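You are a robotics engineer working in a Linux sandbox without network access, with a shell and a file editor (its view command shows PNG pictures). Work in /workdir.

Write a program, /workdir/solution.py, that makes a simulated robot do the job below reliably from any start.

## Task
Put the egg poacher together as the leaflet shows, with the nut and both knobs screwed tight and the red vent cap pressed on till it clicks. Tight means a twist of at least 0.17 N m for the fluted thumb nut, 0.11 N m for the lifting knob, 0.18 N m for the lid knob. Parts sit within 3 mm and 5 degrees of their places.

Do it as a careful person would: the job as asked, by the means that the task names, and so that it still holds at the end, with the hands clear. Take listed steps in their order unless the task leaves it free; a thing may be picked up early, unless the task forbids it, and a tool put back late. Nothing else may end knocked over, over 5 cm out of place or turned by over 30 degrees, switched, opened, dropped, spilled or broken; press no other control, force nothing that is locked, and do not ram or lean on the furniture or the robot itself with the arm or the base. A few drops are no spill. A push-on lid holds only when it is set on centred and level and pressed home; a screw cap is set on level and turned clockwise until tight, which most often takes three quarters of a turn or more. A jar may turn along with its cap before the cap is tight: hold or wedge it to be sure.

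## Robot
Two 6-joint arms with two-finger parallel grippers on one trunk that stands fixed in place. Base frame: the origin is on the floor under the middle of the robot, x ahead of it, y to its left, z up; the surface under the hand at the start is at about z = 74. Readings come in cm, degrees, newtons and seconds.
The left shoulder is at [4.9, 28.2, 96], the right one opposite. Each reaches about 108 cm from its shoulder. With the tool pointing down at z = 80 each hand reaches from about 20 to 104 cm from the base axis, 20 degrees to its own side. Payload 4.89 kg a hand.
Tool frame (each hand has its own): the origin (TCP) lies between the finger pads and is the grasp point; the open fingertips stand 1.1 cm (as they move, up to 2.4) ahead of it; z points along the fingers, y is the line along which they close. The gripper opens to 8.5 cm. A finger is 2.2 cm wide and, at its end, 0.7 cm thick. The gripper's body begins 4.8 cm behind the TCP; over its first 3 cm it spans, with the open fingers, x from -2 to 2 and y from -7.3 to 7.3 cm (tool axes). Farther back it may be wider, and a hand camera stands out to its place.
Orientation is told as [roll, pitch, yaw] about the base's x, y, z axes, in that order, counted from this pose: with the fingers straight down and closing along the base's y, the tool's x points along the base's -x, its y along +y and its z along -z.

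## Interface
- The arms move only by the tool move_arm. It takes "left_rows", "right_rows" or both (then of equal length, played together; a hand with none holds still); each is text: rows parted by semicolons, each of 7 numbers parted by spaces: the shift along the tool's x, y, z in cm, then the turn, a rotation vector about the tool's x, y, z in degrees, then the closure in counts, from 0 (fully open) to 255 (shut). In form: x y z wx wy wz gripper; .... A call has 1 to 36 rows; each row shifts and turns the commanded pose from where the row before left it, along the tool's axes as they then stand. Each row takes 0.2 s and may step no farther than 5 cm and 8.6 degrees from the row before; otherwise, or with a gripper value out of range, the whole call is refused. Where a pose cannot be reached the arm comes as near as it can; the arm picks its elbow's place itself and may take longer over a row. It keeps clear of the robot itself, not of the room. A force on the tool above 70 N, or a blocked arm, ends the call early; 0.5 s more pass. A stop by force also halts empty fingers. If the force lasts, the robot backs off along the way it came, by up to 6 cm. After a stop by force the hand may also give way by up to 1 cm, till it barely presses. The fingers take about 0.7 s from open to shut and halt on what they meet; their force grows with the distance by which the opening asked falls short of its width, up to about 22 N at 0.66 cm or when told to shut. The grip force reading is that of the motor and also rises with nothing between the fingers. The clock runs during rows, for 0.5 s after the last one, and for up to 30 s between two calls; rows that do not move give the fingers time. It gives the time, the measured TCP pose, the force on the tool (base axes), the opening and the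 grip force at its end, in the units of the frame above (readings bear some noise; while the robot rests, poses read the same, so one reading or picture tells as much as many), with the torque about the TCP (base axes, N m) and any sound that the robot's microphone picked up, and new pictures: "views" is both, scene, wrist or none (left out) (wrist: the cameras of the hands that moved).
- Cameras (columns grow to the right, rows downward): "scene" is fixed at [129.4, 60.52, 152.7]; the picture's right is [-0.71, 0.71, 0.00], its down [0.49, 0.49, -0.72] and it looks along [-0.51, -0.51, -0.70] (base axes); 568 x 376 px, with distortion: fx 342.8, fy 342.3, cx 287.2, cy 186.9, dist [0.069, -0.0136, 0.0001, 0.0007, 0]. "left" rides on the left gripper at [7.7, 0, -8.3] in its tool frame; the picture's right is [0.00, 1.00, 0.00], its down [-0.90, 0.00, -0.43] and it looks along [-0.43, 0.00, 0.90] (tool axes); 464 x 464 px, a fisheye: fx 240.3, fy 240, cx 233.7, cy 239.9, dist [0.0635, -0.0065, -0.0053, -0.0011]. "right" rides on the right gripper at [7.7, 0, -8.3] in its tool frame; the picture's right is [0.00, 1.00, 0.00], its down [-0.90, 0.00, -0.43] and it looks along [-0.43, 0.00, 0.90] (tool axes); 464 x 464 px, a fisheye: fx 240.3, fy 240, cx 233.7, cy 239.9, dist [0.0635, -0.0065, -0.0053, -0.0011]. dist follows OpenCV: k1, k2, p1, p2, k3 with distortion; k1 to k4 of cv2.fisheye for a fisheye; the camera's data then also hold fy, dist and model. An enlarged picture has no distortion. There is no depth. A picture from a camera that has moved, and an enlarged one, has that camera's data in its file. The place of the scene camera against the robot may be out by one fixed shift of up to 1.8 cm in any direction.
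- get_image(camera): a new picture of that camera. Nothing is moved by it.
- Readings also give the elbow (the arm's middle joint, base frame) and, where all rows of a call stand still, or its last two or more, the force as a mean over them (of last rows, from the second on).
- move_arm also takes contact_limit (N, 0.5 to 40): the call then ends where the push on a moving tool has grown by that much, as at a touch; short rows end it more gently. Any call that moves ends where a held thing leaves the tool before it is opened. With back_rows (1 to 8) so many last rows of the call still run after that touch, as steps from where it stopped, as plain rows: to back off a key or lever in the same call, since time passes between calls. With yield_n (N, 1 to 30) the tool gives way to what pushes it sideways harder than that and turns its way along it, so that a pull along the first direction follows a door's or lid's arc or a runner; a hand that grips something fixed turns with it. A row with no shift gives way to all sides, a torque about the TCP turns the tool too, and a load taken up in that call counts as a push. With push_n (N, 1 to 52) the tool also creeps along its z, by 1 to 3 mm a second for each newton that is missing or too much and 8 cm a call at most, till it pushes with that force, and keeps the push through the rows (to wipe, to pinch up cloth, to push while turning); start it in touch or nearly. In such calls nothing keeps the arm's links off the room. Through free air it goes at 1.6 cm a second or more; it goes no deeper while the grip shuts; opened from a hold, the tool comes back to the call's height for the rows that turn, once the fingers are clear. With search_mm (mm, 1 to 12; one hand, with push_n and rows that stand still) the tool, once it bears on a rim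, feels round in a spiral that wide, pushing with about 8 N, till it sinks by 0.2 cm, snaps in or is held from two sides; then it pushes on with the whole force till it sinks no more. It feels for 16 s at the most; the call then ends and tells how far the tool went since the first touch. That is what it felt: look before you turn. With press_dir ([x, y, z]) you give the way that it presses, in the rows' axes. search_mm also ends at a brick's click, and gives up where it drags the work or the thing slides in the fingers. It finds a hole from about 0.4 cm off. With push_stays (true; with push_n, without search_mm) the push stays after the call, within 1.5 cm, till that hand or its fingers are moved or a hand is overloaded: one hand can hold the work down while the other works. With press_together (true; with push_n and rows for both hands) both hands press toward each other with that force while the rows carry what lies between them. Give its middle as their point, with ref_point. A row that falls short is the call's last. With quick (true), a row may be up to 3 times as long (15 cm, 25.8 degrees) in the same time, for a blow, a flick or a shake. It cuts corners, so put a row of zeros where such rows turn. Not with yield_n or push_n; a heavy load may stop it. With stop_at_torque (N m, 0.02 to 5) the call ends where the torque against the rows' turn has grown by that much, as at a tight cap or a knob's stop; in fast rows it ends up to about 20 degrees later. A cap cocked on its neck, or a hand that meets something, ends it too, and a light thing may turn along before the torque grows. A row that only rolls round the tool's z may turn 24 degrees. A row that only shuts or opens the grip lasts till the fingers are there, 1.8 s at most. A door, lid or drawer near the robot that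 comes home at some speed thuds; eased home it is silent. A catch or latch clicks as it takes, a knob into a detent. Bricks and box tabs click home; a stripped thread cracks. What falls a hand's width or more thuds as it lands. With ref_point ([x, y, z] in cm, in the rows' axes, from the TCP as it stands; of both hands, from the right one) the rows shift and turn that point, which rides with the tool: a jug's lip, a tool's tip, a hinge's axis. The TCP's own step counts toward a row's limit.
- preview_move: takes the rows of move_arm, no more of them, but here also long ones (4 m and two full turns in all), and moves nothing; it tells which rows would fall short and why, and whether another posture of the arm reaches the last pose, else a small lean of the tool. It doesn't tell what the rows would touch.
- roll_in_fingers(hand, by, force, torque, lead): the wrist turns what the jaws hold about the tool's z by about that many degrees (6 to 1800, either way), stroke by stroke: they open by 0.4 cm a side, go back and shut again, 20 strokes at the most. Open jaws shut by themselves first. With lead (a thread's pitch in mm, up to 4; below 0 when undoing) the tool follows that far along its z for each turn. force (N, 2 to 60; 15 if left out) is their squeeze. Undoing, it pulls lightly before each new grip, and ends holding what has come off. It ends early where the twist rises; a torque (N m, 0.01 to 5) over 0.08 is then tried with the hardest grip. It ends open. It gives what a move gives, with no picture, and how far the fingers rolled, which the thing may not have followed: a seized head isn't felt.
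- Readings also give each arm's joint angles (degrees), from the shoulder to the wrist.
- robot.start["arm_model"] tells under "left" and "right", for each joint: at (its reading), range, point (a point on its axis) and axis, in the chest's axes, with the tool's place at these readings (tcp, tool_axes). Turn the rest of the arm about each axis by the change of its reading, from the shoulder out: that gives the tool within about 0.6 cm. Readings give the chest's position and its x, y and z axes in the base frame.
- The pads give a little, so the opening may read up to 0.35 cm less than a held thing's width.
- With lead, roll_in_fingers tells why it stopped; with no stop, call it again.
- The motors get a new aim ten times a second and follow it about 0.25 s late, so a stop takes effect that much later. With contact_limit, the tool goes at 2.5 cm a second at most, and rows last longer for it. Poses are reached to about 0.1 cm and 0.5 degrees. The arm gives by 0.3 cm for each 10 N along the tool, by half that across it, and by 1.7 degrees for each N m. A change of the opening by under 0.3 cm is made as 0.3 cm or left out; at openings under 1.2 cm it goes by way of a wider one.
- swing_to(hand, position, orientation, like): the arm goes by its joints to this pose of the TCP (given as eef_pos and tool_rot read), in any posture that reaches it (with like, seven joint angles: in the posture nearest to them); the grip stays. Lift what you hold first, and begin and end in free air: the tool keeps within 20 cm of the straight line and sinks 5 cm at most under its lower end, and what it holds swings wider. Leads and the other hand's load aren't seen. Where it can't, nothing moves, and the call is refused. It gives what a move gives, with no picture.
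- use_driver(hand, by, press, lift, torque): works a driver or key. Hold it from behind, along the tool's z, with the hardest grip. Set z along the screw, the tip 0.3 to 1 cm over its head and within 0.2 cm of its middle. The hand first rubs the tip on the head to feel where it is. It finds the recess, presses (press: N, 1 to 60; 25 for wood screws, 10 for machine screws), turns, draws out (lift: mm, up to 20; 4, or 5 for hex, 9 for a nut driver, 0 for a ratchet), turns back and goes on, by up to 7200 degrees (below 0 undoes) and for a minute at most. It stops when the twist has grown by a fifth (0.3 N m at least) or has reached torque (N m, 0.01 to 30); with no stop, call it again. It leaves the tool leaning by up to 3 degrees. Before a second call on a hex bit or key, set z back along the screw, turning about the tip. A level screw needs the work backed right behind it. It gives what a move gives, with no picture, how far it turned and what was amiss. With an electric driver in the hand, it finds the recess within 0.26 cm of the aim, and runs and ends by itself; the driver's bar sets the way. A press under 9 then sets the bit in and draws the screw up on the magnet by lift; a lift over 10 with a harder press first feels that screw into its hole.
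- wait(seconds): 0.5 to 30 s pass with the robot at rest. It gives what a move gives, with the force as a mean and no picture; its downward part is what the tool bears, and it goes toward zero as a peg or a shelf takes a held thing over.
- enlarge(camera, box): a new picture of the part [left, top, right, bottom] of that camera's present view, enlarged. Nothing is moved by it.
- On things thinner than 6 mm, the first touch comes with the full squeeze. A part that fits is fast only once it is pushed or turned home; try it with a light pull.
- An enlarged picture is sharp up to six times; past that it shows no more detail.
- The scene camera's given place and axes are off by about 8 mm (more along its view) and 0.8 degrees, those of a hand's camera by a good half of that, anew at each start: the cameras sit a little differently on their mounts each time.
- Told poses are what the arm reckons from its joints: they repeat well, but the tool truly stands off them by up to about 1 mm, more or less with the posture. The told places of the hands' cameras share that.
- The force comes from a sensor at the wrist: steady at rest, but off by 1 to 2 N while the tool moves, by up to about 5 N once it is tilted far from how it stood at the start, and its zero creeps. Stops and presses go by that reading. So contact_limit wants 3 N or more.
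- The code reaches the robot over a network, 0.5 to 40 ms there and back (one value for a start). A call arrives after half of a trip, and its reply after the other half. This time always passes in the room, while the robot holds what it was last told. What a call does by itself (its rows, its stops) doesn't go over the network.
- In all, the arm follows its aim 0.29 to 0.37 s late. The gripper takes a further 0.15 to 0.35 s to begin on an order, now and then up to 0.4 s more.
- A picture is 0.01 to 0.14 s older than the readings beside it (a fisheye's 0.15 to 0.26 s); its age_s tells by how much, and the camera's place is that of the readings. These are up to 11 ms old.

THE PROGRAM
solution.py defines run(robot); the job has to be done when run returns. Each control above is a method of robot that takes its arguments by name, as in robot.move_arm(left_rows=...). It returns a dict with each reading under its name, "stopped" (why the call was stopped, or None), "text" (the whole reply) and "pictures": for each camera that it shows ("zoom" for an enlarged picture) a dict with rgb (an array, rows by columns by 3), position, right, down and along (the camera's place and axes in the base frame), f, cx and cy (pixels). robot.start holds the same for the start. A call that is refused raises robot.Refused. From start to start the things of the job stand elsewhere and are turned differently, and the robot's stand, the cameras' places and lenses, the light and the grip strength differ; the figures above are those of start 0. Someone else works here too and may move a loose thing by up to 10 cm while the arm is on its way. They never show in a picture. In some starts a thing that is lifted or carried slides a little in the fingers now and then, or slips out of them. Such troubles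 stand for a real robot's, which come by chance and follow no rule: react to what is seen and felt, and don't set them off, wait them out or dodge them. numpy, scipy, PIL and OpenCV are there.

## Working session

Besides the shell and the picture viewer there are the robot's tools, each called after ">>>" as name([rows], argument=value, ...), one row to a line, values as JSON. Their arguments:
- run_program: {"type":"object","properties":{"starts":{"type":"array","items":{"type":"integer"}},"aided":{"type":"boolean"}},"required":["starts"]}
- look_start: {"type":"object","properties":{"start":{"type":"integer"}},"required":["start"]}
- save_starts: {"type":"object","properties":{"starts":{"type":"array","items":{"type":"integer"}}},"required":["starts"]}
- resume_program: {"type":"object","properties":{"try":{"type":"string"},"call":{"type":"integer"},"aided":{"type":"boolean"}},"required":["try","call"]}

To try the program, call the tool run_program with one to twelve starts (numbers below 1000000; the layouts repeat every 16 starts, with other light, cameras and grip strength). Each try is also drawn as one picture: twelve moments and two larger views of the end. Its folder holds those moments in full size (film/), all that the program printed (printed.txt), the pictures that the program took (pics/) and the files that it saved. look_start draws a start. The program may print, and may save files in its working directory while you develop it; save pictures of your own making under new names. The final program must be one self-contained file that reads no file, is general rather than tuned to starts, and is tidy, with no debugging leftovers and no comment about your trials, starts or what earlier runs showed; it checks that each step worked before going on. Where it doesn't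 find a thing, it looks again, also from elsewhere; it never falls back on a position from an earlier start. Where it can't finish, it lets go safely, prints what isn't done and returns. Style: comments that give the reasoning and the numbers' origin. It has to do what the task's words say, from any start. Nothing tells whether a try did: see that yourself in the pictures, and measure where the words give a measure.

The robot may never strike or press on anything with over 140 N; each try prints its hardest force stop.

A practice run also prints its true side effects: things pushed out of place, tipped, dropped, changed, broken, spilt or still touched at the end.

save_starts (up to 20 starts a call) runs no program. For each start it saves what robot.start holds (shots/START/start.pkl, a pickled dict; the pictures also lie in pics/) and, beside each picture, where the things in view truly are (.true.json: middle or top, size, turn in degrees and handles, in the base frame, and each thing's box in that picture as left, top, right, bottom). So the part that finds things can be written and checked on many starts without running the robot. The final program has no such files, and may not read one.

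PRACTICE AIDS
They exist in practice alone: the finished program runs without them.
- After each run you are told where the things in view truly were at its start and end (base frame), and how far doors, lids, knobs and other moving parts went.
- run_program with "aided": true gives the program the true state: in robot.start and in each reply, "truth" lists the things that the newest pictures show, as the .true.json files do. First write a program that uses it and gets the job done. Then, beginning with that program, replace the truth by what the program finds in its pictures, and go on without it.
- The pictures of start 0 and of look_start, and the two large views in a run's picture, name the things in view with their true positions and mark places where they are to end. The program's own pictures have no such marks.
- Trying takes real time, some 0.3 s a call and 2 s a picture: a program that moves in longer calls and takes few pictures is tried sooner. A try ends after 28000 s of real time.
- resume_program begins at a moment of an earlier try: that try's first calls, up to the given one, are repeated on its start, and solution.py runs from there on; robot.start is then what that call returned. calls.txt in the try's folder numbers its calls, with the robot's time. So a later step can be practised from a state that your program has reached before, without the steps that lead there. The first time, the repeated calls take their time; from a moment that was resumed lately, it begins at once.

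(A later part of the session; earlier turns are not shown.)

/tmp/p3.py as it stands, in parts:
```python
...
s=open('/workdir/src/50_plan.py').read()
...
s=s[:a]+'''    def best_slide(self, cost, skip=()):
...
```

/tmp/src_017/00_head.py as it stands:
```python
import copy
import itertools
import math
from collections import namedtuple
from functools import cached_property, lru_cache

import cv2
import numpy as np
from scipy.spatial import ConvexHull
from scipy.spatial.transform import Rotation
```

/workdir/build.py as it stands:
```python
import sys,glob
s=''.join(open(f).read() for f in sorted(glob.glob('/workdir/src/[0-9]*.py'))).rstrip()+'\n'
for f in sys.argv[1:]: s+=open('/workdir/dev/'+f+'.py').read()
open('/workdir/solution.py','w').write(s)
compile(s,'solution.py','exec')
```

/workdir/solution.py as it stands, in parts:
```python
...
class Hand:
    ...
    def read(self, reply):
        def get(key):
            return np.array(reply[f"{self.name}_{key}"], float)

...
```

```bash
cd /workdir; cat src/00_head.py src/20_shape.py src/30_view.py
```

```text
"""Puts the egg poacher together in the leaflet's order.

The hand cameras first look over the table and are calibrated on one of the parts. Each
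part is then found by fitting its shape to the edges in enlarged pictures: before it is
gripped, again in the fingers, and once more in its seat. It is lowered by touch, threads
are turned till the wrist feels the twist, and the cap is pressed till it is heard to snap.
A part that was moved or has fallen is looked for, stood up and taken anew.
"""
import copy
import itertools
import math
from collections import namedtuple
from contextlib import suppress
from functools import cached_property, lru_cache

import cv2
import numpy as np
from scipy.spatial import ConvexHull
from scipy.spatial.transform import Rotation


# ----------------------------------------------------------------------------
# Shapes: unions of convex solids, plus crisp lines such as the rims of holes
# ----------------------------------------------------------------------------

def ring(radius, z, x=0.0, y=0.0, n=48):
    a = np.arange(n) * 2 * np.pi / n
    return np.c_[x + radius * np.cos(a), y + radius * np.sin(a), np.full(n, float(z))]


def lathe(profile, x=0.0, y=0.0, n=48):
    """The corners of a turned solid, from its (radius, height) pairs."""
    return np.vstack([ring(r, z, x, y, n) for r, z in profile])


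def rod(radius, z0, z1, x=0.0, y=0.0, n=48):
    return lathe([(radius, z0), (radius, z1)], x, y, n)


def rounded(radius, z0, z1, fillet, below=0.0):
    """The profile of a rod whose upper and lower edges are rounded."""
    a = np.radians([0, 22.5, 45, 67.5, 90])
    top = zip(radius - fillet * (1 - np.cos(a)), z1 - fillet * (1 - np.sin(a)))
    foot = zip(radius - below * (1 - np.cos(a)), z0 + below * (1 - np.sin(a)))
    return [*(foot if below else [(radius, z0)]), *top]


def prism(outline, z0, z1):
    return np.array([(x, y, z) for z in (z0, z1) for x, y in outline], float)


def block(x0, x1, y0, y1, z0, z1):
    return prism([(x0, y0), (x1, y0), (x1, y1), (x0, y1)], z0, z1)


def stud(radius, z0, z1, x=0.0):
    """A pin or a threaded stud, with its chamfer."""
    return lathe([(radius, z0), (radius, z1 - 0.12), (radius - 0.11, z1)], x, n=24)


def padded(points, profile):
    """A polygon with round corners: the profile turned about each of its points."""
    return np.vstack([lathe(profile, x, y, n=24) for x, y, *_ in points])


class Solid:
    """A convex solid: its faces' planes, and the two faces beside each edge.
    windows are upright holes (x, y, top, radius) through which one sees past it."""

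    def __init__(self, corners, windows=()):
        self.corners, self.windows = corners, windows
        self.middle = corners.mean(0)
        self.radius = np.linalg.norm(corners - self.middle, axis=1).max()
        hull = ConvexHull(corners)
        faces, (a, k) = hull.equations, np.nonzero(hull.neighbors >= 0)
        b = hull.neighbors[a, k]
        bend = np.einsum("ij,ij->i", faces[a, :3], faces[b, :3])
        keep = (a < b) & (bend < 0.99999)
        a, b, k = a[keep], b[keep], k[keep]
        self.ends = np.c_[hull.simplices[a, (k + 1) % 3], hull.simplices[a, (k + 2) % 3]]
        self.sides = faces[a], faces[b]
        self.crisp = bend[keep] < 0.5          # bent by over 60 degrees
        self.planes = np.unique(faces.round(5), axis=0)

    def edges(self, eye):
        """The outline as seen from eye, and the crisp edges that face it."""
        a, b = (side[:, :3] @ eye + side[:, 3] > 0 for side in self.sides)
        return self.ends[(a != b) | (self.crisp & a)]

    def hides(self, points, eye, swell=-0.02):
        """Which lines of sight pass through the solid, grown by swell."""
        rays = eye - points
        miss = np.linalg.norm(np.cross(rays, self.middle - points), axis=1) / np.linalg.norm(rays, axis=1)
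        hidden = miss < self.radius + 0.3
        for x, y, top, radius in self.windows:
            heights = np.array([np.full(len(points), top), np.maximum(points[:, 2], self.corners[:, 2].min())])
            through = points + rays * ((heights - points[:, 2]) / rays[:, 2])[..., None]
            hidden &= np.hypot(through[..., 0] - x, through[..., 1] - y).max(0) > radius - swell
        at_point = points[hidden] @ self.planes[:, :3].T + self.planes[:, 3] - swell
        slope = rays[hidden] @ self.planes[:, :3].T
        cross = -at_point / np.where(abs(slope) < 1e-9, 1e-9, slope)
        enter = np.where(slope <= -1e-9, cross, 0).max(1)
        leave = np.where(slope > -1e-9, cross, 1).min(1)
        hidden[hidden] = np.maximum(enter, 0) < np.minimum(leave, 1)
        return hidden


class Shape:
    """What a camera sees of a part. While it stands upright, edges below floor
    are left out, since shadows and the table's reflection blur them."""

    def __init__(self, solids, lines=(), floor=0.05):
        self.solids = [s if isinstance(s, Solid) else Solid(s) for s in solids]
        self.floor = floor
        pieces = [s.corners for s in self.solids] + list(lines)
        self.corners = np.vstack(pieces)
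        self.first = np.cumsum([0] + [len(p) for p in pieces])
        loops = [np.arange(a, b) for a, b in zip(self.first[len(solids):], self.first[len(solids) + 1:])]
        self.lines = [np.c_[i, np.roll(i, -1)] for i in loops]
        low, high = self.corners.min(0), self.corners.max(0)
        self.middle, self.radius = (low + high) / 2, max(high - low) / 2

    def edge_points(self, eye, spacing):
        """Points on the edges that face eye, and the edges' directions."""
        ends = np.vstack([s.edges(eye) + i for s, i in zip(self.solids, self.first)] + self.lines)
        a, b = self.corners[ends[:, 0]], self.corners[ends[:, 1]]
        length = np.linalg.norm(b - a, axis=1)
        total = np.cumsum(length)
        at = np.arange(spacing / 2, total[-1], spacing)
        k = np.searchsorted(total, at)
        along = (b - a)[k] / length[k, None]
        return b[k] - along * (total[k] - at)[:, None], along

    def lowest(self, pose):
        return min(apply(pose, self.corners)[:, 2].min(), pose[2, 3])

    def resting(self, pose, floor):
        """The pose raised or lowered till the shape touches this level."""
        return raised(pose, floor - self.lowest(pose))

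    def about_middle(self, x=0.0, y=0.0, z=0.0):
        """The pose that turns the shape about its middle by this rotation vector."""
        return shift(*self.middle) @ turn(x, y, z) @ shift(*-self.middle)

    def unhidden(self, points, eye):
        seen = np.ones(len(points), bool)
        for solid in self.solids:
            seen[seen] = ~solid.hides(points[seen], eye)
        return seen


def tube(r0, r1, z0, z1, x=0.0):
    """A round obstacle: (is round, middle, middle radius, half sizes)."""
    radius, half_wall = ((r0 + r1) / 2, (r1 - r0) / 2) if r0 else (0, r1)
    return np.array([1, x, 0, (z0 + z1) / 2, radius, half_wall, 99, (z1 - z0) / 2]), 0


def box(x0, x1, half_width, z0, z1, yaw=0.0):
    """A square obstacle, told like a round one; yaw turns it about the part's axis."""
    return np.array([0, (x0 + x1) / 2, 0, (z0 + z1) / 2, 0, (x1 - x0) / 2, half_width, (z1 - z0) / 2]), yaw


def distance_to(body, pose, points):
    """The signed distance of each point from the obstacles that make up a body."""
    best = np.inf
    for (is_round, x, y, z, radius, *half), yaw in body:
        p = apply(inv(pose @ level(0, 0, 0, yaw)), points) - (x, y, z)
        if is_round:
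            p[..., 0] = np.hypot(p[..., 0], p[..., 1]) - radius
        out = abs(p) - half
        best = np.minimum(best, np.linalg.norm(np.maximum(out, 0), axis=-1) + np.minimum(out.max(-1), 0))
    return best


# ----------------------------------------------------------------------------
# Pictures, and fitting a shape's edges to them
# ----------------------------------------------------------------------------

def sample(image, uv):
    """The image's values at these pixels; uv is rows x columns x 2."""
    return cv2.remap(image, uv.astype(np.float32), None, cv2.INTER_LINEAR, borderMode=cv2.BORDER_REPLICATE)


# An edge counts fully from this step in tone over two pixels; grain stays under half of it.
EDGE = 0.12


def edge_field(tones, blur):
    """Each pixel's edge as a vector at twice the angle of its normal, so that
    it does not matter which side is the brighter. It is 1 long on the crest
    of any clear edge, however strong, and falls off beside it."""
    tones = cv2.GaussianBlur(tones, (0, 0), blur)
    du, dv = (cv2.Sobel(tones, -1, k, 1 - k, scale=blur / 8) for k in (1, 0))
    field = cv2.merge([(du * du - dv * dv).sum(2), 2 * (du * dv).sum(2)])
    power = np.hypot(field[..., 0], field[..., 1]) + 1e-9
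    crest = cv2.dilate(power, np.ones((2 * math.ceil(1.5 * blur) + 1,) * 2, np.uint8))
    return field * (np.tanh(crest * (2 / EDGE) ** 2) / np.sqrt(power * crest))[..., None]


def doubled(normals):
    u, v = normals.T
    return np.c_[u * u - v * v, 2 * u * v]


class View:
    """A picture with its camera. mount corrects the told place of the camera;
    blinds are (solid, pose) pairs that stand in front of it."""

    def __init__(self, picture, mount=np.eye(4), blinds=()):
        self.lens = {k: v for k, v in picture.items() if k != "rgb"}
        self.rgb = picture["rgb"]
        self.told = shift(*picture["position"])
        u, _, vt = np.linalg.svd(np.c_[picture["right"], picture["down"], picture["along"]])
        self.told[:3, :3] = u @ vt
        self.pose = self.told @ mount
        self.blinds = list(blinds)

    def pixels(self, points, pose=None):
        x, y, z = np.moveaxis(apply(inv(self.pose if pose is None else pose), points), -1, 0)
        lens = self.lens
        k = lens.get("dist")
        if lens.get("model") == "fisheye":
            r = np.hypot(x, y) + 1e-9
            angle = np.minimum(np.arctan2(r, z), 1.4)
            scale = angle * np.polyval([*k[::-1], 1], angle ** 2) / r
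            a, b = x * scale, y * scale
        else:
            a, b = x / np.maximum(z, 1e-3), y / np.maximum(z, 1e-3)
            if k is not None:
                r2 = np.minimum(a * a + b * b, 2.0)
                scale = np.polyval([k[4], k[1], k[0], 1], r2)
                a, b = (a * scale + 2 * k[2] * a * b + k[3] * (r2 + 2 * a * a),
                        b * scale + 2 * k[3] * a * b + k[2] * (r2 + 2 * b * b))
        return np.stack([lens["cx"] + lens["f"] * a, lens["cy"] + lens.get("fy", lens["f"]) * b], -1)

    def inside(self, uv, border=4):
        h, w = self.rgb.shape[:2]
        ok = (uv.min(-1) > border) & (uv[..., 0] < w - 1 - border) & (uv[..., 1] < h - 1 - border)
        if self.lens.get("model") == "fisheye":      # its corners are black
            ok &= np.hypot(uv[..., 0] - self.lens["cx"], uv[..., 1] - self.lens["cy"]) < 0.55 * w
        return ok

    def unhidden(self, points):
        seen = np.ones(len(points), bool)
        for solid, pose in self.blinds:
            back = inv(pose)
            seen[seen] = ~solid.hides(apply(back, points[seen]), apply(back, self.pose[:3, 3]), 0.12)
        return seen

    def pixel_size(self, point):
        return np.linalg.norm(point - self.pose[:3, 3]) / self.lens["f"]

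    @cached_property
    def tones(self):
        """Brightness, redness and yellowness as logarithms, so that neither
        exposure nor colour cast changes an edge's strength. The two colours
        count more, because wood grain and shadows are mostly brightness."""
        r, g, b = cv2.split(np.log(cv2.GaussianBlur(self.rgb.astype(np.float32), (0, 0), 0.7) + 25))
        return cv2.merge([(r + g + b) / 3, 1.5 * (r - g), 1.0 * (g - b)])

    def outline(self, shape, pose, count):
        """Up to count visible edge points of a part: in its own frame, as
        pixels, and the normals there."""
        eye = apply(inv(pose), self.pose[:3, 3])
        size = self.pixel_size(apply(pose, shape.middle))
        points, along = shape.edge_points(eye, min(2 * size, shape.radius / 12))
        shown = (points[:, 2] > shape.floor) | (tilt_of(pose) > 45)
        keep = np.nonzero(shown & self.inside(self.pixels(apply(pose, points))))[0]
        keep = keep[::len(keep) // (3 * count) + 1]
        keep = keep[shape.unhidden(points[keep], eye)]
        keep = keep[self.unhidden(apply(pose, points[keep]))]
        keep = keep[::len(keep) // count + 1]
        points, along = points[keep], along[keep]
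        uv = self.pixels(apply(pose, points))
        way = self.pixels(apply(pose, points + 0.01 * along)) - uv
        length = np.linalg.norm(way, axis=1)
        seen = length > 0.003 / size      # not seen end-on
        return points[seen], uv[seen], way[seen, ::-1] * [1, -1] / length[seen, None]

    def edges_near(self, uv, normals, reach):
        """Per point: how far along its normal the best edge lies, and its strength."""
        steps = np.arange(-reach - 1.5, reach + 1.6, 0.5)
        line = uv[:, None] + steps[None, :, None] * normals[:, None]
        beside = normals[:, None, ::-1] * [1, -1]
        tones = sum(sample(self.tones, line + k * beside) for k in (-2, -1, 0, 1, 2)) / 5
        step = np.linalg.norm(tones[:, 4:] - tones[:, :-4], axis=2)
        mid, before, after = step[:, 1:-1], step[:, :-2], step[:, 2:]
        at = steps[3:-3]
        merit = np.sqrt(mid) * np.exp(-0.5 * (at / (0.7 * reach)) ** 2) * ((mid >= before) & (mid > after))
        i, k = np.arange(len(uv)), merit.argmax(1)
        a, b, c = before[i, k], mid[i, k], after[i, k]
        offset = at[k] + 0.25 * np.clip((a - c) / np.minimum(a - 2 * b + c, -1e-6), -1, 1)
        return offset, b * (merit[i, k] > 0)


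# The ways in which a pose may stray when a part is fitted: each column is a
# shift and turn in the part's frame, one sigma long. The last is about its axis.
UPRIGHT = np.diag([2, 2, 0, 0, 0, 10.0])
ANY_HEIGHT = np.diag([2, 2, 1, 0, 0, 10.0])
ANY_POSE = np.diag([0.5, 0.5, 0.5, 2.5, 2.5, 5])
# Until the nut holds it, the handle droops by 3 degrees over the bracket's end.
DROOPING = np.c_[[0, 0, 0.2, 0, 3, 0], UPRIGHT]


def on_the_level(pose):
    """UPRIGHT for a part in any attitude: it slides and turns on the level plane."""
    return np.kron(np.eye(2), pose[:3, :3].T) @ UPRIGHT


def ranked(shape, views, poses, span, grain, count=160, plane=np.eye(2, 3)):
    """Slides each pose by up to span cm over a plane, in steps of grain, to
    where its outline best meets the pictures' edges. The best come first."""
    axis = np.arange(-math.ceil(span / grain), math.ceil(span / grain) + 1) * grain
    moves = np.array([(a, b) for a in axis for b in axis if math.hypot(a, b) <= span + grain / 2]) @ plane
    scores = np.zeros((len(poses), len(moves)))
    for view in views:
        field = edge_field(view.tones, max(1.0, 0.7 * grain / view.pixel_size(apply(poses[0], shape.middle))))
        for k, pose in enumerate(poses):
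            points, _, normals = view.outline(shape, pose, count)
            if len(points):
                moved = view.pixels(apply(pose, points)[None] + moves[:, None])
                met = np.maximum((sample(field, moved) * doubled(normals)).sum(2), 0) - 0.1
                scores[k] += (met * view.inside(moved)).sum(1) / max(len(points), count / 2)
    return [shift(*moves[scores[k].argmax()]) @ poses[k] for k in np.argsort(-scores.max(1), kind="stable")]


def search(shape, views, poses, span, grain, count=160):
    return ranked(shape, views, poses, span, grain, count)[0]


def edge_terms(shape, view, pose, reach, count=500):
    """One picture's share in a fit: how far each edge lies from the outline
    (pixels), its weight, and how that changes with the part's and with the
    camera's pose."""
    points, uv, normals = view.outline(shape, pose, count)
    if len(points) < 8:
        return np.zeros(0), np.zeros(0), np.zeros((0, 6)), np.zeros((0, 6))
    offset, strength = view.edges_near(uv, normals, reach)
    placed, probes = apply(pose, points), [nudge(d) for d in np.eye(6) * 0.01]
    by_part = [((view.pixels(apply(pose @ d, points)) - uv) * normals).sum(1) / 0.01 for d in probes]
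    by_camera = [((view.pixels(placed, view.pose @ d) - uv) * normals).sum(1) / 0.01 for d in probes]
    return offset, np.clip(2 * strength / EDGE - 0.6, 0, 1), np.array(by_part).T, np.array(by_camera).T


def robust_step(offset, weight, slopes, reach, strayed):
    """A Gauss-Newton step, in sigmas, that ignores stray edges and keeps near the prior."""
    step = np.zeros(len(strayed))
    for share in (0.8, 0.5, 0.3, 0.25, 0.25):
        # Neighbouring points share their errors, so each counts as 1.5 px uncertain.
        w = weight / (1 + ((offset - slopes @ step) / (share * reach)) ** 2) ** 2 / 1.5 ** 2
        step = np.linalg.solve(slopes.T @ (slopes * w[:, None]) + np.eye(len(step)), slopes.T @ (w * offset) - strayed)
    return step


def fit(shape, views, pose, leeway=UPRIGHT, reaches=(8, 5, 3.5, 2.5, 2.5)):
    """Refines a pose; also gives the share of the outline that lies on edges."""
    first, strayed = pose, np.zeros(leeway.shape[1])
    for reach in reaches:
        offset, weight, slopes, _ = map(np.concatenate, zip(*(edge_terms(shape, v, pose, reach) for v in views)))
        if len(offset) < 20:
            return first, 0.0
        # The shape's own errors do not average out: a picture is worth some 40 points.
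        step = robust_step(offset, weight * min(1, 40 * len(views) / len(offset)), slopes @ leeway, reach, strayed)
        pose, strayed = pose @ nudge(leeway @ step), strayed + step
    return pose, float(np.mean(weight * (abs(offset - slopes @ leeway @ step) < 1.3)))


def agreement(shape, views, pose):
    """The share of the outline that lies on edges, with the pose as it is."""
    return fit(shape, views, pose, 0 * UPRIGHT, [2.5])[1]


def evidence(shape, views, pose):
    """The length of outline that lies on edges, less the length that doesn't, and
    their share: of two poses that both fit, this prefers the one that explains more.
    The bore counts threefold, since it alone tells a part's foot from its top."""
    met, weights = [np.zeros(1)], [np.ones(1)]
    for view in views:
        # Views from different postures disagree by up to a millimetre.
        points, uv, normals = view.outline(shape, fit(shape, [view], pose, np.eye(6, 3) * 0.1, (5, 3))[0], 9999)
        if len(points):
            offset, strength = view.edges_near(uv, normals, 2.5)
            met.append(np.clip(2 * strength / EDGE - 0.6, 0, 1) * (abs(offset) < 1.5))
            weights.append(1 + 2 * (np.hypot(points[:, 0], points[:, 1]) < 0.6))
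    met, weights = np.concatenate(met), np.concatenate(weights)
    return float(weights @ (2 * met - 1)), float(met.mean())


def near_and_far(view, pose, distances=(0, -0.8, 0.8, -1.6, 1.6, -2.4, 2.4)):
    """The pose moved along the line of sight; if not told, by as much as a
    camera may be out along its view before it is calibrated."""
    way = pose[:3, 3] - view.pose[:3, 3]
    return [shift(*(way * far / np.linalg.norm(way))) @ pose for far in distances]


def fit_mount(shape, views, pose):
    """Finds the camera's error on its mount from several views of one part
    that stood still. Gives the mount, the part's pose and the share on edges."""
    # The stated errors of a hand camera, which are larger along its view.
    sigma = np.r_[ANY_HEIGHT.diagonal(), 0.5, 0.5, 1.5, 0.6, 0.6, 0.6]
    # Each view is first fitted alone, since the error moves it by many pixels.
    own = [fit(shape, [v], search(shape, [v], near_and_far(v, pose), 2.0, 0.1), ANY_POSE) for v in views]
    seen = [inv(v.pose) @ p for v, (p, _) in zip(views, own)]
    mount, strayed = np.eye(4), np.zeros(12)
    for _ in range(4):
        rows = []
        for view, local in zip(views, seen):
            mounted = copy.copy(view)
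            mounted.pose = view.told @ mount
            points, uv, normals = view.outline(shape, view.pose @ local, 200)
            now = mounted.pixels(apply(pose, points))
            moved = [mounted.pixels(apply(pose @ nudge(d), points)) for d in np.eye(6) * 0.01]
            moved += [mounted.pixels(apply(pose, points), mounted.pose @ nudge(d)) for d in np.eye(6) * 0.01]
            slopes = np.array([((m - now) * normals).sum(1) / 0.01 for m in moved]).T
            rows.append((((uv - now) * normals).sum(1), slopes))
        offset, slopes = map(np.concatenate, zip(*rows))
        step = robust_step(offset, np.ones(len(offset)), slopes * sigma, 200, strayed)
        pose, mount, strayed = pose @ nudge((step * sigma)[:6]), mount @ nudge((step * sigma)[6:]), strayed + step
    for reach in (7, 5, 4, 3):
        for view in views:
            view.pose = view.told @ mount
        offset, weight, a, b = map(np.concatenate, zip(*(edge_terms(shape, v, pose, reach) for v in views)))
        step = robust_step(offset, weight, np.c_[a, b] * sigma, reach, strayed)
        pose, mount, strayed = pose @ nudge((step * sigma)[:6]), mount @ nudge((step * sigma)[6:]), strayed + step
    for view in views:
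        view.pose = view.told @ mount
    return mount, pose, float(np.mean(weight * (abs(offset) < 1.5)))
```

```bash
cd /workdir; cat src/35_find.py; python3 build.py; awk 'length>120{print FILENAME": "FNR}' solution.py; python3 -m pyflakes solution.py 2>&1 | head; cat dev/ln.py | head -30
```

```text
# ----------------------------------------------------------------------------
# Finding parts: first by colour and size from above, then by their edges
# ----------------------------------------------------------------------------

# Redness and yellowness against those of the wooden table, as View.tones measures them.
HUES = {"table": (0, 0), "grey": (-0.31, -0.12), "yellow": (-0.12, 0.37), "blue": (-0.74, -0.45), "red": (0.82, -0.09)}
HUE_OF = {CUP: "yellow", LIFTING_KNOB: "blue", CAP: "red"}
CELL = 0.3               # cm; the side of a square of the map from above
GRAIN = 0.15             # the wood is up to this much lighter or darker than its mean, as a logarithm
WIDEST_LOOK = 48         # degrees from straight down; farther out the parts' sides hide their tops

# The tilts at which a small part rests on its side: on head and foot, or on the rim of its head.
SIDE_TILTS = {NUT: (71, 95), LIFTING_KNOB: (74, 96), LID_KNOB: (64,), CAP: (90,)}

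Sighting = namedtuple("Sighting", "score kind pose")


def about_middle(kind, angle):
    """The turn of a part on the spot: about its axis, or the handle's middle."""
    x = kind.shape.middle[0] if kind is HANDLE else 0
    return level(x, 0, 0, angle) @ shift(-x)


@lru_cache(maxsize=None)
def stencils(kind):
    """A part's widest level from above: its height, and for each turn that
    matters the turn, the cells that the part covers and a band around them."""
    top = kind.shape.solids[0].corners[:, 2].max()
    solids = [s for s in kind.shape.solids if abs(s.corners[:, 2].max() - top) < 0.1]
    half = math.ceil((kind.shape.radius + 2) / CELL)
    angles = {HANDLE: range(0, 180, 6), TRIVET: range(0, 120, 6), PLATE: range(0, 90, 10)}.get(kind, [0])
    result = []
    for angle in angles:
        pose = shift(-kind.shape.middle[0] * (kind is HANDLE)) @ about_middle(kind, angle)
        cover = np.zeros((2 * half + 1,) * 2, np.uint8)
        for solid in solids:
            corners = np.rint(apply(pose, solid.corners)[:, :2] / CELL * 0.97).astype(np.int32) + half
            cv2.fillConvexPoly(cover, cv2.convexHull(corners), 1)
        for x, y, _, radius in HOLE_DISCS * (kind is PLATE):
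            middle = np.rint(apply(pose, (x, y, 0))[:2] / CELL).astype(int) + half
            cv2.circle(cover, middle, round(radius / CELL), 0, -1)
        away = cv2.distanceTransform(1 - cover, cv2.DIST_L2, 3) * CELL
        band = (away > 0.5) & (away < 1.4)
        result.append((pose, (cover / cover.sum()).astype(np.float32), (band / band.sum()).astype(np.float32)))
    return top, result


class HueMap:
    """A picture's colours, sorted into the known hues and redrawn from above.
    What the known parts cover is left out."""

    def __init__(self, view, table, known=()):
        self.view, self.table = view, table
        self.free = np.ones(view.rgb.shape[:2], np.float32)
        for solid, pose in view.blinds + [(solid, part.pose) for part in known for solid in part.kind.shape.solids]:
            corners = view.pixels(apply(pose, solid.corners))
            if view.inside(corners).any():
                outline = cv2.convexHull(corners.astype(np.int32))
                cv2.fillConvexPoly(self.free, outline, 0)
                cv2.polylines(self.free, [outline], True, 0, 5 if known else 1)
        reach = (view.pose[2, 3] - table) * math.tan(math.radians(WIDEST_LOOK))
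        self.xs, self.ys = (np.arange(c - reach, c + reach, CELL) for c in view.pose[:2, 3])
        tones, inside, free = self.redrawn(0)
        # The table is the reddest of the large things in view.
        colours = tones[inside & free, 1:]
        self.wood = np.median(colours[colours[:, 0] > np.percentile(colours[:, 0], 35)], 0)

    def redrawn(self, height):
        """For each cell of the level at this height: its tones, whether it is in the picture, and whether free."""
        x, y = np.meshgrid(self.xs, self.ys)
        uv = self.view.pixels(np.stack([x, y, np.full(x.shape, self.table + height)], -1))
        return sample(self.view.tones, uv), self.view.inside(uv), sample(self.free, uv) > 0.9

    def patches(self, kind, height, fallen):
        """The cells that may show this part, and those that may lie around it."""
        tones, inside, free = self.redrawn(height)
        nearest = np.argmin([np.linalg.norm(tones[..., 1:] - self.wood - hue, axis=2) for hue in HUES.values()], 0)
        own, table = ((nearest == list(HUES).index(name)) & inside & free
                      for name in (HUE_OF.get(kind, "grey"), "table"))
        if not fallen:
            return own, table
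        if kind in HUE_OF:
            return own, ~own
        if not kind.girth:
            return own, table | inside & ~free
        # Chrome mirrors the wood, and the table's gloss is grey too. But a small
        # part stands out from what is around it by more than the grain does.
        brightness = (40 * tones[..., 0]).astype(np.uint8)
        odd = np.clip(cv2.absdiff(brightness, cv2.medianBlur(brightness, 25)) / 40 / GRAIN - 1, 0, 1) * free
        return odd * inside, (1 - odd) * inside

    def sightings(self, kind, count, fallen=False):
        """The likeliest places of a part: its own hue with table all round it.
        A fallen one may also lie beside other parts or, if it is coloured, on them."""
        height, turns = stencils(kind)
        own, around = np.float32(self.patches(kind, height, fallen))
        scores = np.array([cv2.filter2D(own, -1, cover, borderType=cv2.BORDER_CONSTANT)
                           * cv2.filter2D(around, -1, band, borderType=cv2.BORDER_CONSTANT)
                           for _, cover, band in turns])
        best, found = scores.max(0), []
        for _ in range(count):
            row, col = np.unravel_index(best.argmax(), best.shape)
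            pose = shift(self.xs[col], self.ys[row], self.table) @ turns[scores[:, row, col].argmax()][0]
            found.append(Sighting(float(best[row, col]), kind, pose))
            cv2.circle(best, (int(col), int(row)), round(max(1.5 * kind.shape.radius, 3) / CELL), 0, -1)
        return found


def locate(kind, views, pose, span, sweep=0.0, leeway=UPRIGHT):
    """Fits a part that lies within span cm and sweep degrees of pose."""
    shape, leeway = kind.shape, leeway if kind.period or tilt_of(pose) > 45 else leeway[:, :-1]
    grain = max(span / 14, shape.radius / 45)
    # Long or three-armed things meet no edge until their turn is nearly right.
    turns = np.arange(-12, 13, 3) if sweep and kind in (HANDLE, TRIVET, PLATE, HANDLED_PAN, FILLED_PLATE) else [0]
    found = search(shape, views, [pose @ about_middle(kind, a) for a in turns], span, grain)
    # Where little of the part shows, the search may be misled by what stands around it.
    searched, kept = fit(shape, views, found, leeway), fit(shape, views, pose, leeway)
    pose, share = searched if searched[1] > kept[1] + 0.03 else kept
    if grain > 0.15:         # so coarse a search may have laid one edge of a rim on the other
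        finer = fit(shape, views, search(shape, views, [pose], 0.45, 0.05), leeway, (3, 2.5))
        pose, share = finer if finer[1] > share else (pose, share)
    if not (sweep > 12 and kind.period):
        return pose, share
    if kind is HANDLE:      # only its holes tell its two ends apart
        turned = [pose @ about_middle(kind, 180)] * (sweep >= 180)
    else:
        half = min(sweep, kind.period / 2)
        sectors = np.array_split(np.linspace(-half, half, math.ceil(half) + 1), math.ceil(half / 20))
        fine = shape.radius / 70
        turned = [search(kind.marks, views, [pose @ turn(z=a) for a in sector], fine, fine, 80) for sector in sectors]
    fits = [(pose, share)] + [fit(shape, views, p, leeway) for p in turned]
    return max(fits, key=lambda result: result[1] + agreement(kind.marks, views, result[0]))


def identify(kind, view, pose):
    """Fits a sighting in a picture whose camera may be uncalibrated."""
    pose = search(kind.shape, [view], near_and_far(view, pose), 1.5, max(0.1, kind.shape.radius / 45), 80)
    return locate(kind, [view], pose, 0.8, 180, ANY_HEIGHT)


def attitudes(kind):
    """The turns about its middle in which a part may land. A wide one falls flat or onto something,
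    the handle also on its side; a small one may lie any way up, and its spin hardly shows."""
    tilts = range(0, 181, 30) if kind.girth else (0, 15, 30, 45)
    spins = [0] if kind.girth or kind is LID else range(0, min(kind.period, 180), 6)
    turns = [kind.shape.about_middle(z=spin) @ kind.shape.about_middle(x=90) for spin in spins if kind is HANDLE]
    for tilt, spin in itertools.product(tilts, spins):
        for way in np.linspace(0, 2 * np.pi, max(1, round(16 * math.sin(math.radians(tilt)))), endpoint=False):
            tipped = kind.shape.about_middle(tilt * math.cos(way), tilt * math.sin(way))
            turns.append(tipped @ kind.shape.about_middle(z=spin))
    return turns


def coarse_grain(kind):
    return float(np.clip(kind.shape.radius / 8, 0.15, 0.5))


def guesses(kind, views, middle, span, floor):
    """The attitudes and places near middle that best match the pictures; those in which the part can rest
    by itself are always among them. floor is the level on which it rests, or None if not known."""
    def best(turns):
        poses = [shift(*middle - kind.shape.middle) @ attitude for attitude in turns]
        if floor is not None:
            poses = [kind.shape.resting(pose, floor) for pose in poses]
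        return ranked(kind.whole, views, poses, span, coarse_grain(kind), 80) if poses else []

    found = best(attitudes(kind))
    steady = [next(pose for pose in found if abs(tilt_of(pose) - tilt) < 1) for tilt in [0] + [90] * (kind is HANDLE)]
    lying = best([turn(z=way) @ kind.shape.about_middle(y=tilt)
                  for tilt in SIDE_TILTS.get(kind, ()) for way in range(0, 360, 20)])
    return found[:6 if kind.girth else 3] + steady + lying[:4]


def settled(kind, views, poses, floor):
    """Fits of a wide part that lies flat on a known floor, from those of poses that do. Held
    to the level, it can't tilt away to meet the wrong edges."""
    flat = [pose for pose in poses if abs(wrap(tilt_of(pose), 90)) < 1 and floor is not None and not kind.girth]
    return [locate(kind, views, kind.shape.resting(pose, floor), 1.0, 180, on_the_level(pose)) for pose in flat]


def climb(kind, views, pose, far=0.0):
    """Fits a part in any attitude: finds its distance from the first camera to within
    far cm, and then follows the edges uphill in ever smaller steps of height and turn."""
    shape, grain = kind.whole, coarse_grain(kind)
    poses = near_and_far(views[0], pose, np.arange(-far, far + 0.1, 2 * grain))
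    pose = search(shape, views, poses, 2 * grain, grain, 80)
    for step in np.maximum(grain * np.array([1, 1, 0.7, 0.7, 0.5, 0.3, 0.2]), 0.06):
        turns = np.vstack([np.eye(3), -np.eye(3)]) * math.degrees(1.5 * step / shape.radius)
        poses = [raised(pose, z) for z in (0, step, -step)] + [pose @ shape.about_middle(*t) for t in turns]
        pose = search(shape, views, poses, 2 * step, step, 80)
    return fit(shape, views, pose, ANY_POSE)


def find_leaflet(views, table):
    """The leaflet stands between the arms and faces away from the robot."""
    poses = [level(x, y, table, yaw) for x in range(30, 85, 12) for y in range(-24, 37, 12) for yaw in (-6, 0, 6)]
    pose = search(LEAFLET.shape, views, poses, 9, 1.0, 60)
    return search(LEAFLET.shape, views, [pose @ turn(z=a) for a in range(-6, 7)], 2, 0.4)


python3.13: No module named pyflakes
exec(open('/workdir/dev/c0.py').read())
exec(open('/workdir/dev/truth.py').read())
import re
def toolp(p,r):
    T=shift(*p);T[:3,:3]=Rotation.from_euler('xyz',r,degrees=True).as_matrix()@TOOL_DOWN[:3,:3];return T
cases=[('028_start60/state_99.pkl',12,0,[68.65,16.62,80.76],[0.2,-32.2,-17.2],'29N'),
('028_start60/state_99.pkl',12,0,[68.06,16.94,81.61],[-0.1,-31.6,-16.2],'free'),
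('038_start74/state_91.pkl',10,0,[56.74,-6.67,87.36],[0.4,-24,-47.2],'22N'),
('040_start73/state_102.pkl',9,0,[99.01,16.14,78.0],[-15.7,-6.8,35.8],'7N'),
('040_start73/state_102.pkl',9,0,[98.7,15.99,77.96],[-15.4,-12.4,35.9],'free')]
for f,lay,h,p,r,note in cases:
    W=undump('/workdir/runs/'+f);hand=W.hands[h];L=W.the(LEAFLET);hand.arm.spare=0
    tl=[t for t in truth(lay) if t['name']=='leaflet'][0]
    q,ok=hand.arm.solve(toolp(p,r)[None]);pts,rad=hand.arm.balls(q)
    d=L.distance(pts[0])-rad;k=d.argsort()[:3]
    loc=apply(inv(L.pose@BOARD),pts[0][k])
    print(note,pp(L.pose),tl['centre'],tl['yaw'],tl['size'],k,d[k].round(2),loc.round(1).tolist(),np.degrees(q).round())
```

```bash
cd /workdir; python3 build.py; wc solution.py; head -60 solution.py; ls runs | tail -5
```

```text
  2813  19232 149059 solution.py
"""Puts the egg poacher together in the leaflet's order.

The hand cameras first look over the table and are calibrated on one of the parts. Each
part is then found by fitting its shape to the edges in enlarged pictures: before it is
gripped, again in the fingers, and once more in its seat. It is lowered by touch, threads
are turned till the wrist feels the twist, and the cap is pressed till it is heard to snap.
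A part that was moved or has fallen is looked for, stood up and taken anew.
"""
import copy
import itertools
import math
from collections import namedtuple
from contextlib import suppress
from functools import cached_property, lru_cache

import cv2
import numpy as np
from scipy.spatial import ConvexHull
from scipy.spatial.transform import Rotation


# ----------------------------------------------------------------------------
# Poses: 4x4 matrices in the base frame; lengths in cm, angles in degrees
# ----------------------------------------------------------------------------

# The tool's axes at roll = pitch = yaw = 0, as the interface defines them.
TOOL_DOWN = np.diag([-1.0, 1.0, -1.0, 1.0])


def shift(x=0.0, y=0.0, z=0.0):
    T = np.eye(4)
    T[:3, 3] = x, y, z
    return T


def turn(x=0.0, y=0.0, z=0.0):
    """The pose that turns by this rotation vector."""
    T = np.eye(4)
    T[:3, :3] = cv2.Rodrigues(np.radians([x, y, z]))[0]
    return T


def level(x, y, z, yaw=0.0):
    """An upright pose."""
    c, s = math.cos(math.radians(yaw)), math.sin(math.radians(yaw))
    return np.array([[c, -s, 0, x], [s, c, 0, y], [0, 0, 1, z], [0, 0, 0, 1.0]])


def tool_pose(point, yaw, lean=0.0):
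    """Fingers down; with lean they point that far toward the heading yaw."""
    return level(*point, yaw) @ turn(y=-lean) @ TOOL_DOWN


def inv(T):
    out = np.eye(4)
    out[:3, :3] = T[:3, :3].T
    out[:3, 3] = -T[:3, :3].T @ T[:3, 3]
    return out


074_start172
074_start173
074_start174
074_start175
075_start166
```

```bash
cd /workdir; cat > dev/lint.py <<'E'
import ast,re,sys
src=open('/workdir/solution.py').read()
t=ast.parse(src)
defs=[]
for n in t.body:
    if isinstance(n,(ast.FunctionDef,ast.ClassDef)):
        defs.append(n.name)
        if isinstance(n,ast.ClassDef):
            for m in n.body:
                if isinstance(m,ast.FunctionDef): defs.append(m.name)
    elif isinstance(n,ast.Assign):
        for tg in n.targets:
            for x in ast.walk(tg):
                if isinstance(x,ast.Name): defs.append(x.id)
    elif isinstance(n,(ast.Import,ast.ImportFrom)):
        for a in n.names: defs.append((a.asname or a.name).split('.')[0])
used={}
for x in ast.walk(t):
    if isinstance(x,ast.Name) and isinstance(x.ctx,ast.Load): used[x.id]=used.get(x.id,0)+1
    if isinstance(x,ast.Attribute): used[x.attr]=used.get(x.attr,0)+1
print('unused top:',[d for d in defs if d not in used and not d.startswith('__') and d!='run'])
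# unused locals
for f in ast.walk(t):
    if isinstance(f,ast.FunctionDef):
        st=set();ld=set()
        for x in ast.walk(f):
            if isinstance(x,ast.Name):
                (ld if isinstance(x.ctx,ast.Load) else st).add(x.id)
        args={a.arg for a in f.args.args}
        u=[s for s in st|args if s not in ld and not s.startswith('_') and s!='self']
        if u: print(f.name,f.lineno,u)
import builtins
allst={x.id for x in ast.walk(t) if isinstance(x,ast.Name) and not isinstance(x.ctx,ast.Load)}|set(defs)|{a.arg for f in ast.walk(t) if isinstance(f,(ast.FunctionDef,ast.Lambda)) for a in f.args.args+f.args.kwonlyargs+([f.args.vararg] if f.args.vararg else [])+([f.args.kwarg] if f.args.kwarg else [])}|{f.name for f in ast.walk(t) if isinstance(f,ast.FunctionDef)}|{h.name for h in ast.walk(t) if isinstance(h,ast.ExceptHandler)}
print('undefined:',{x.id for x in ast.walk(t) if isinstance(x,ast.Name) and isinstance(x.ctx,ast.Load) and x.id not in allst and not hasattr(builtins,x.id)})
E
python3 dev/lint.py; grep -n -i "open(\|pickle\|truth\|trial\|start [0-9]\|debug\|imwrite\|\.save(" solution.py | head -20; grep -c "print(" solution.py
```

```text
unused top: []
undefined: set()
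4
```

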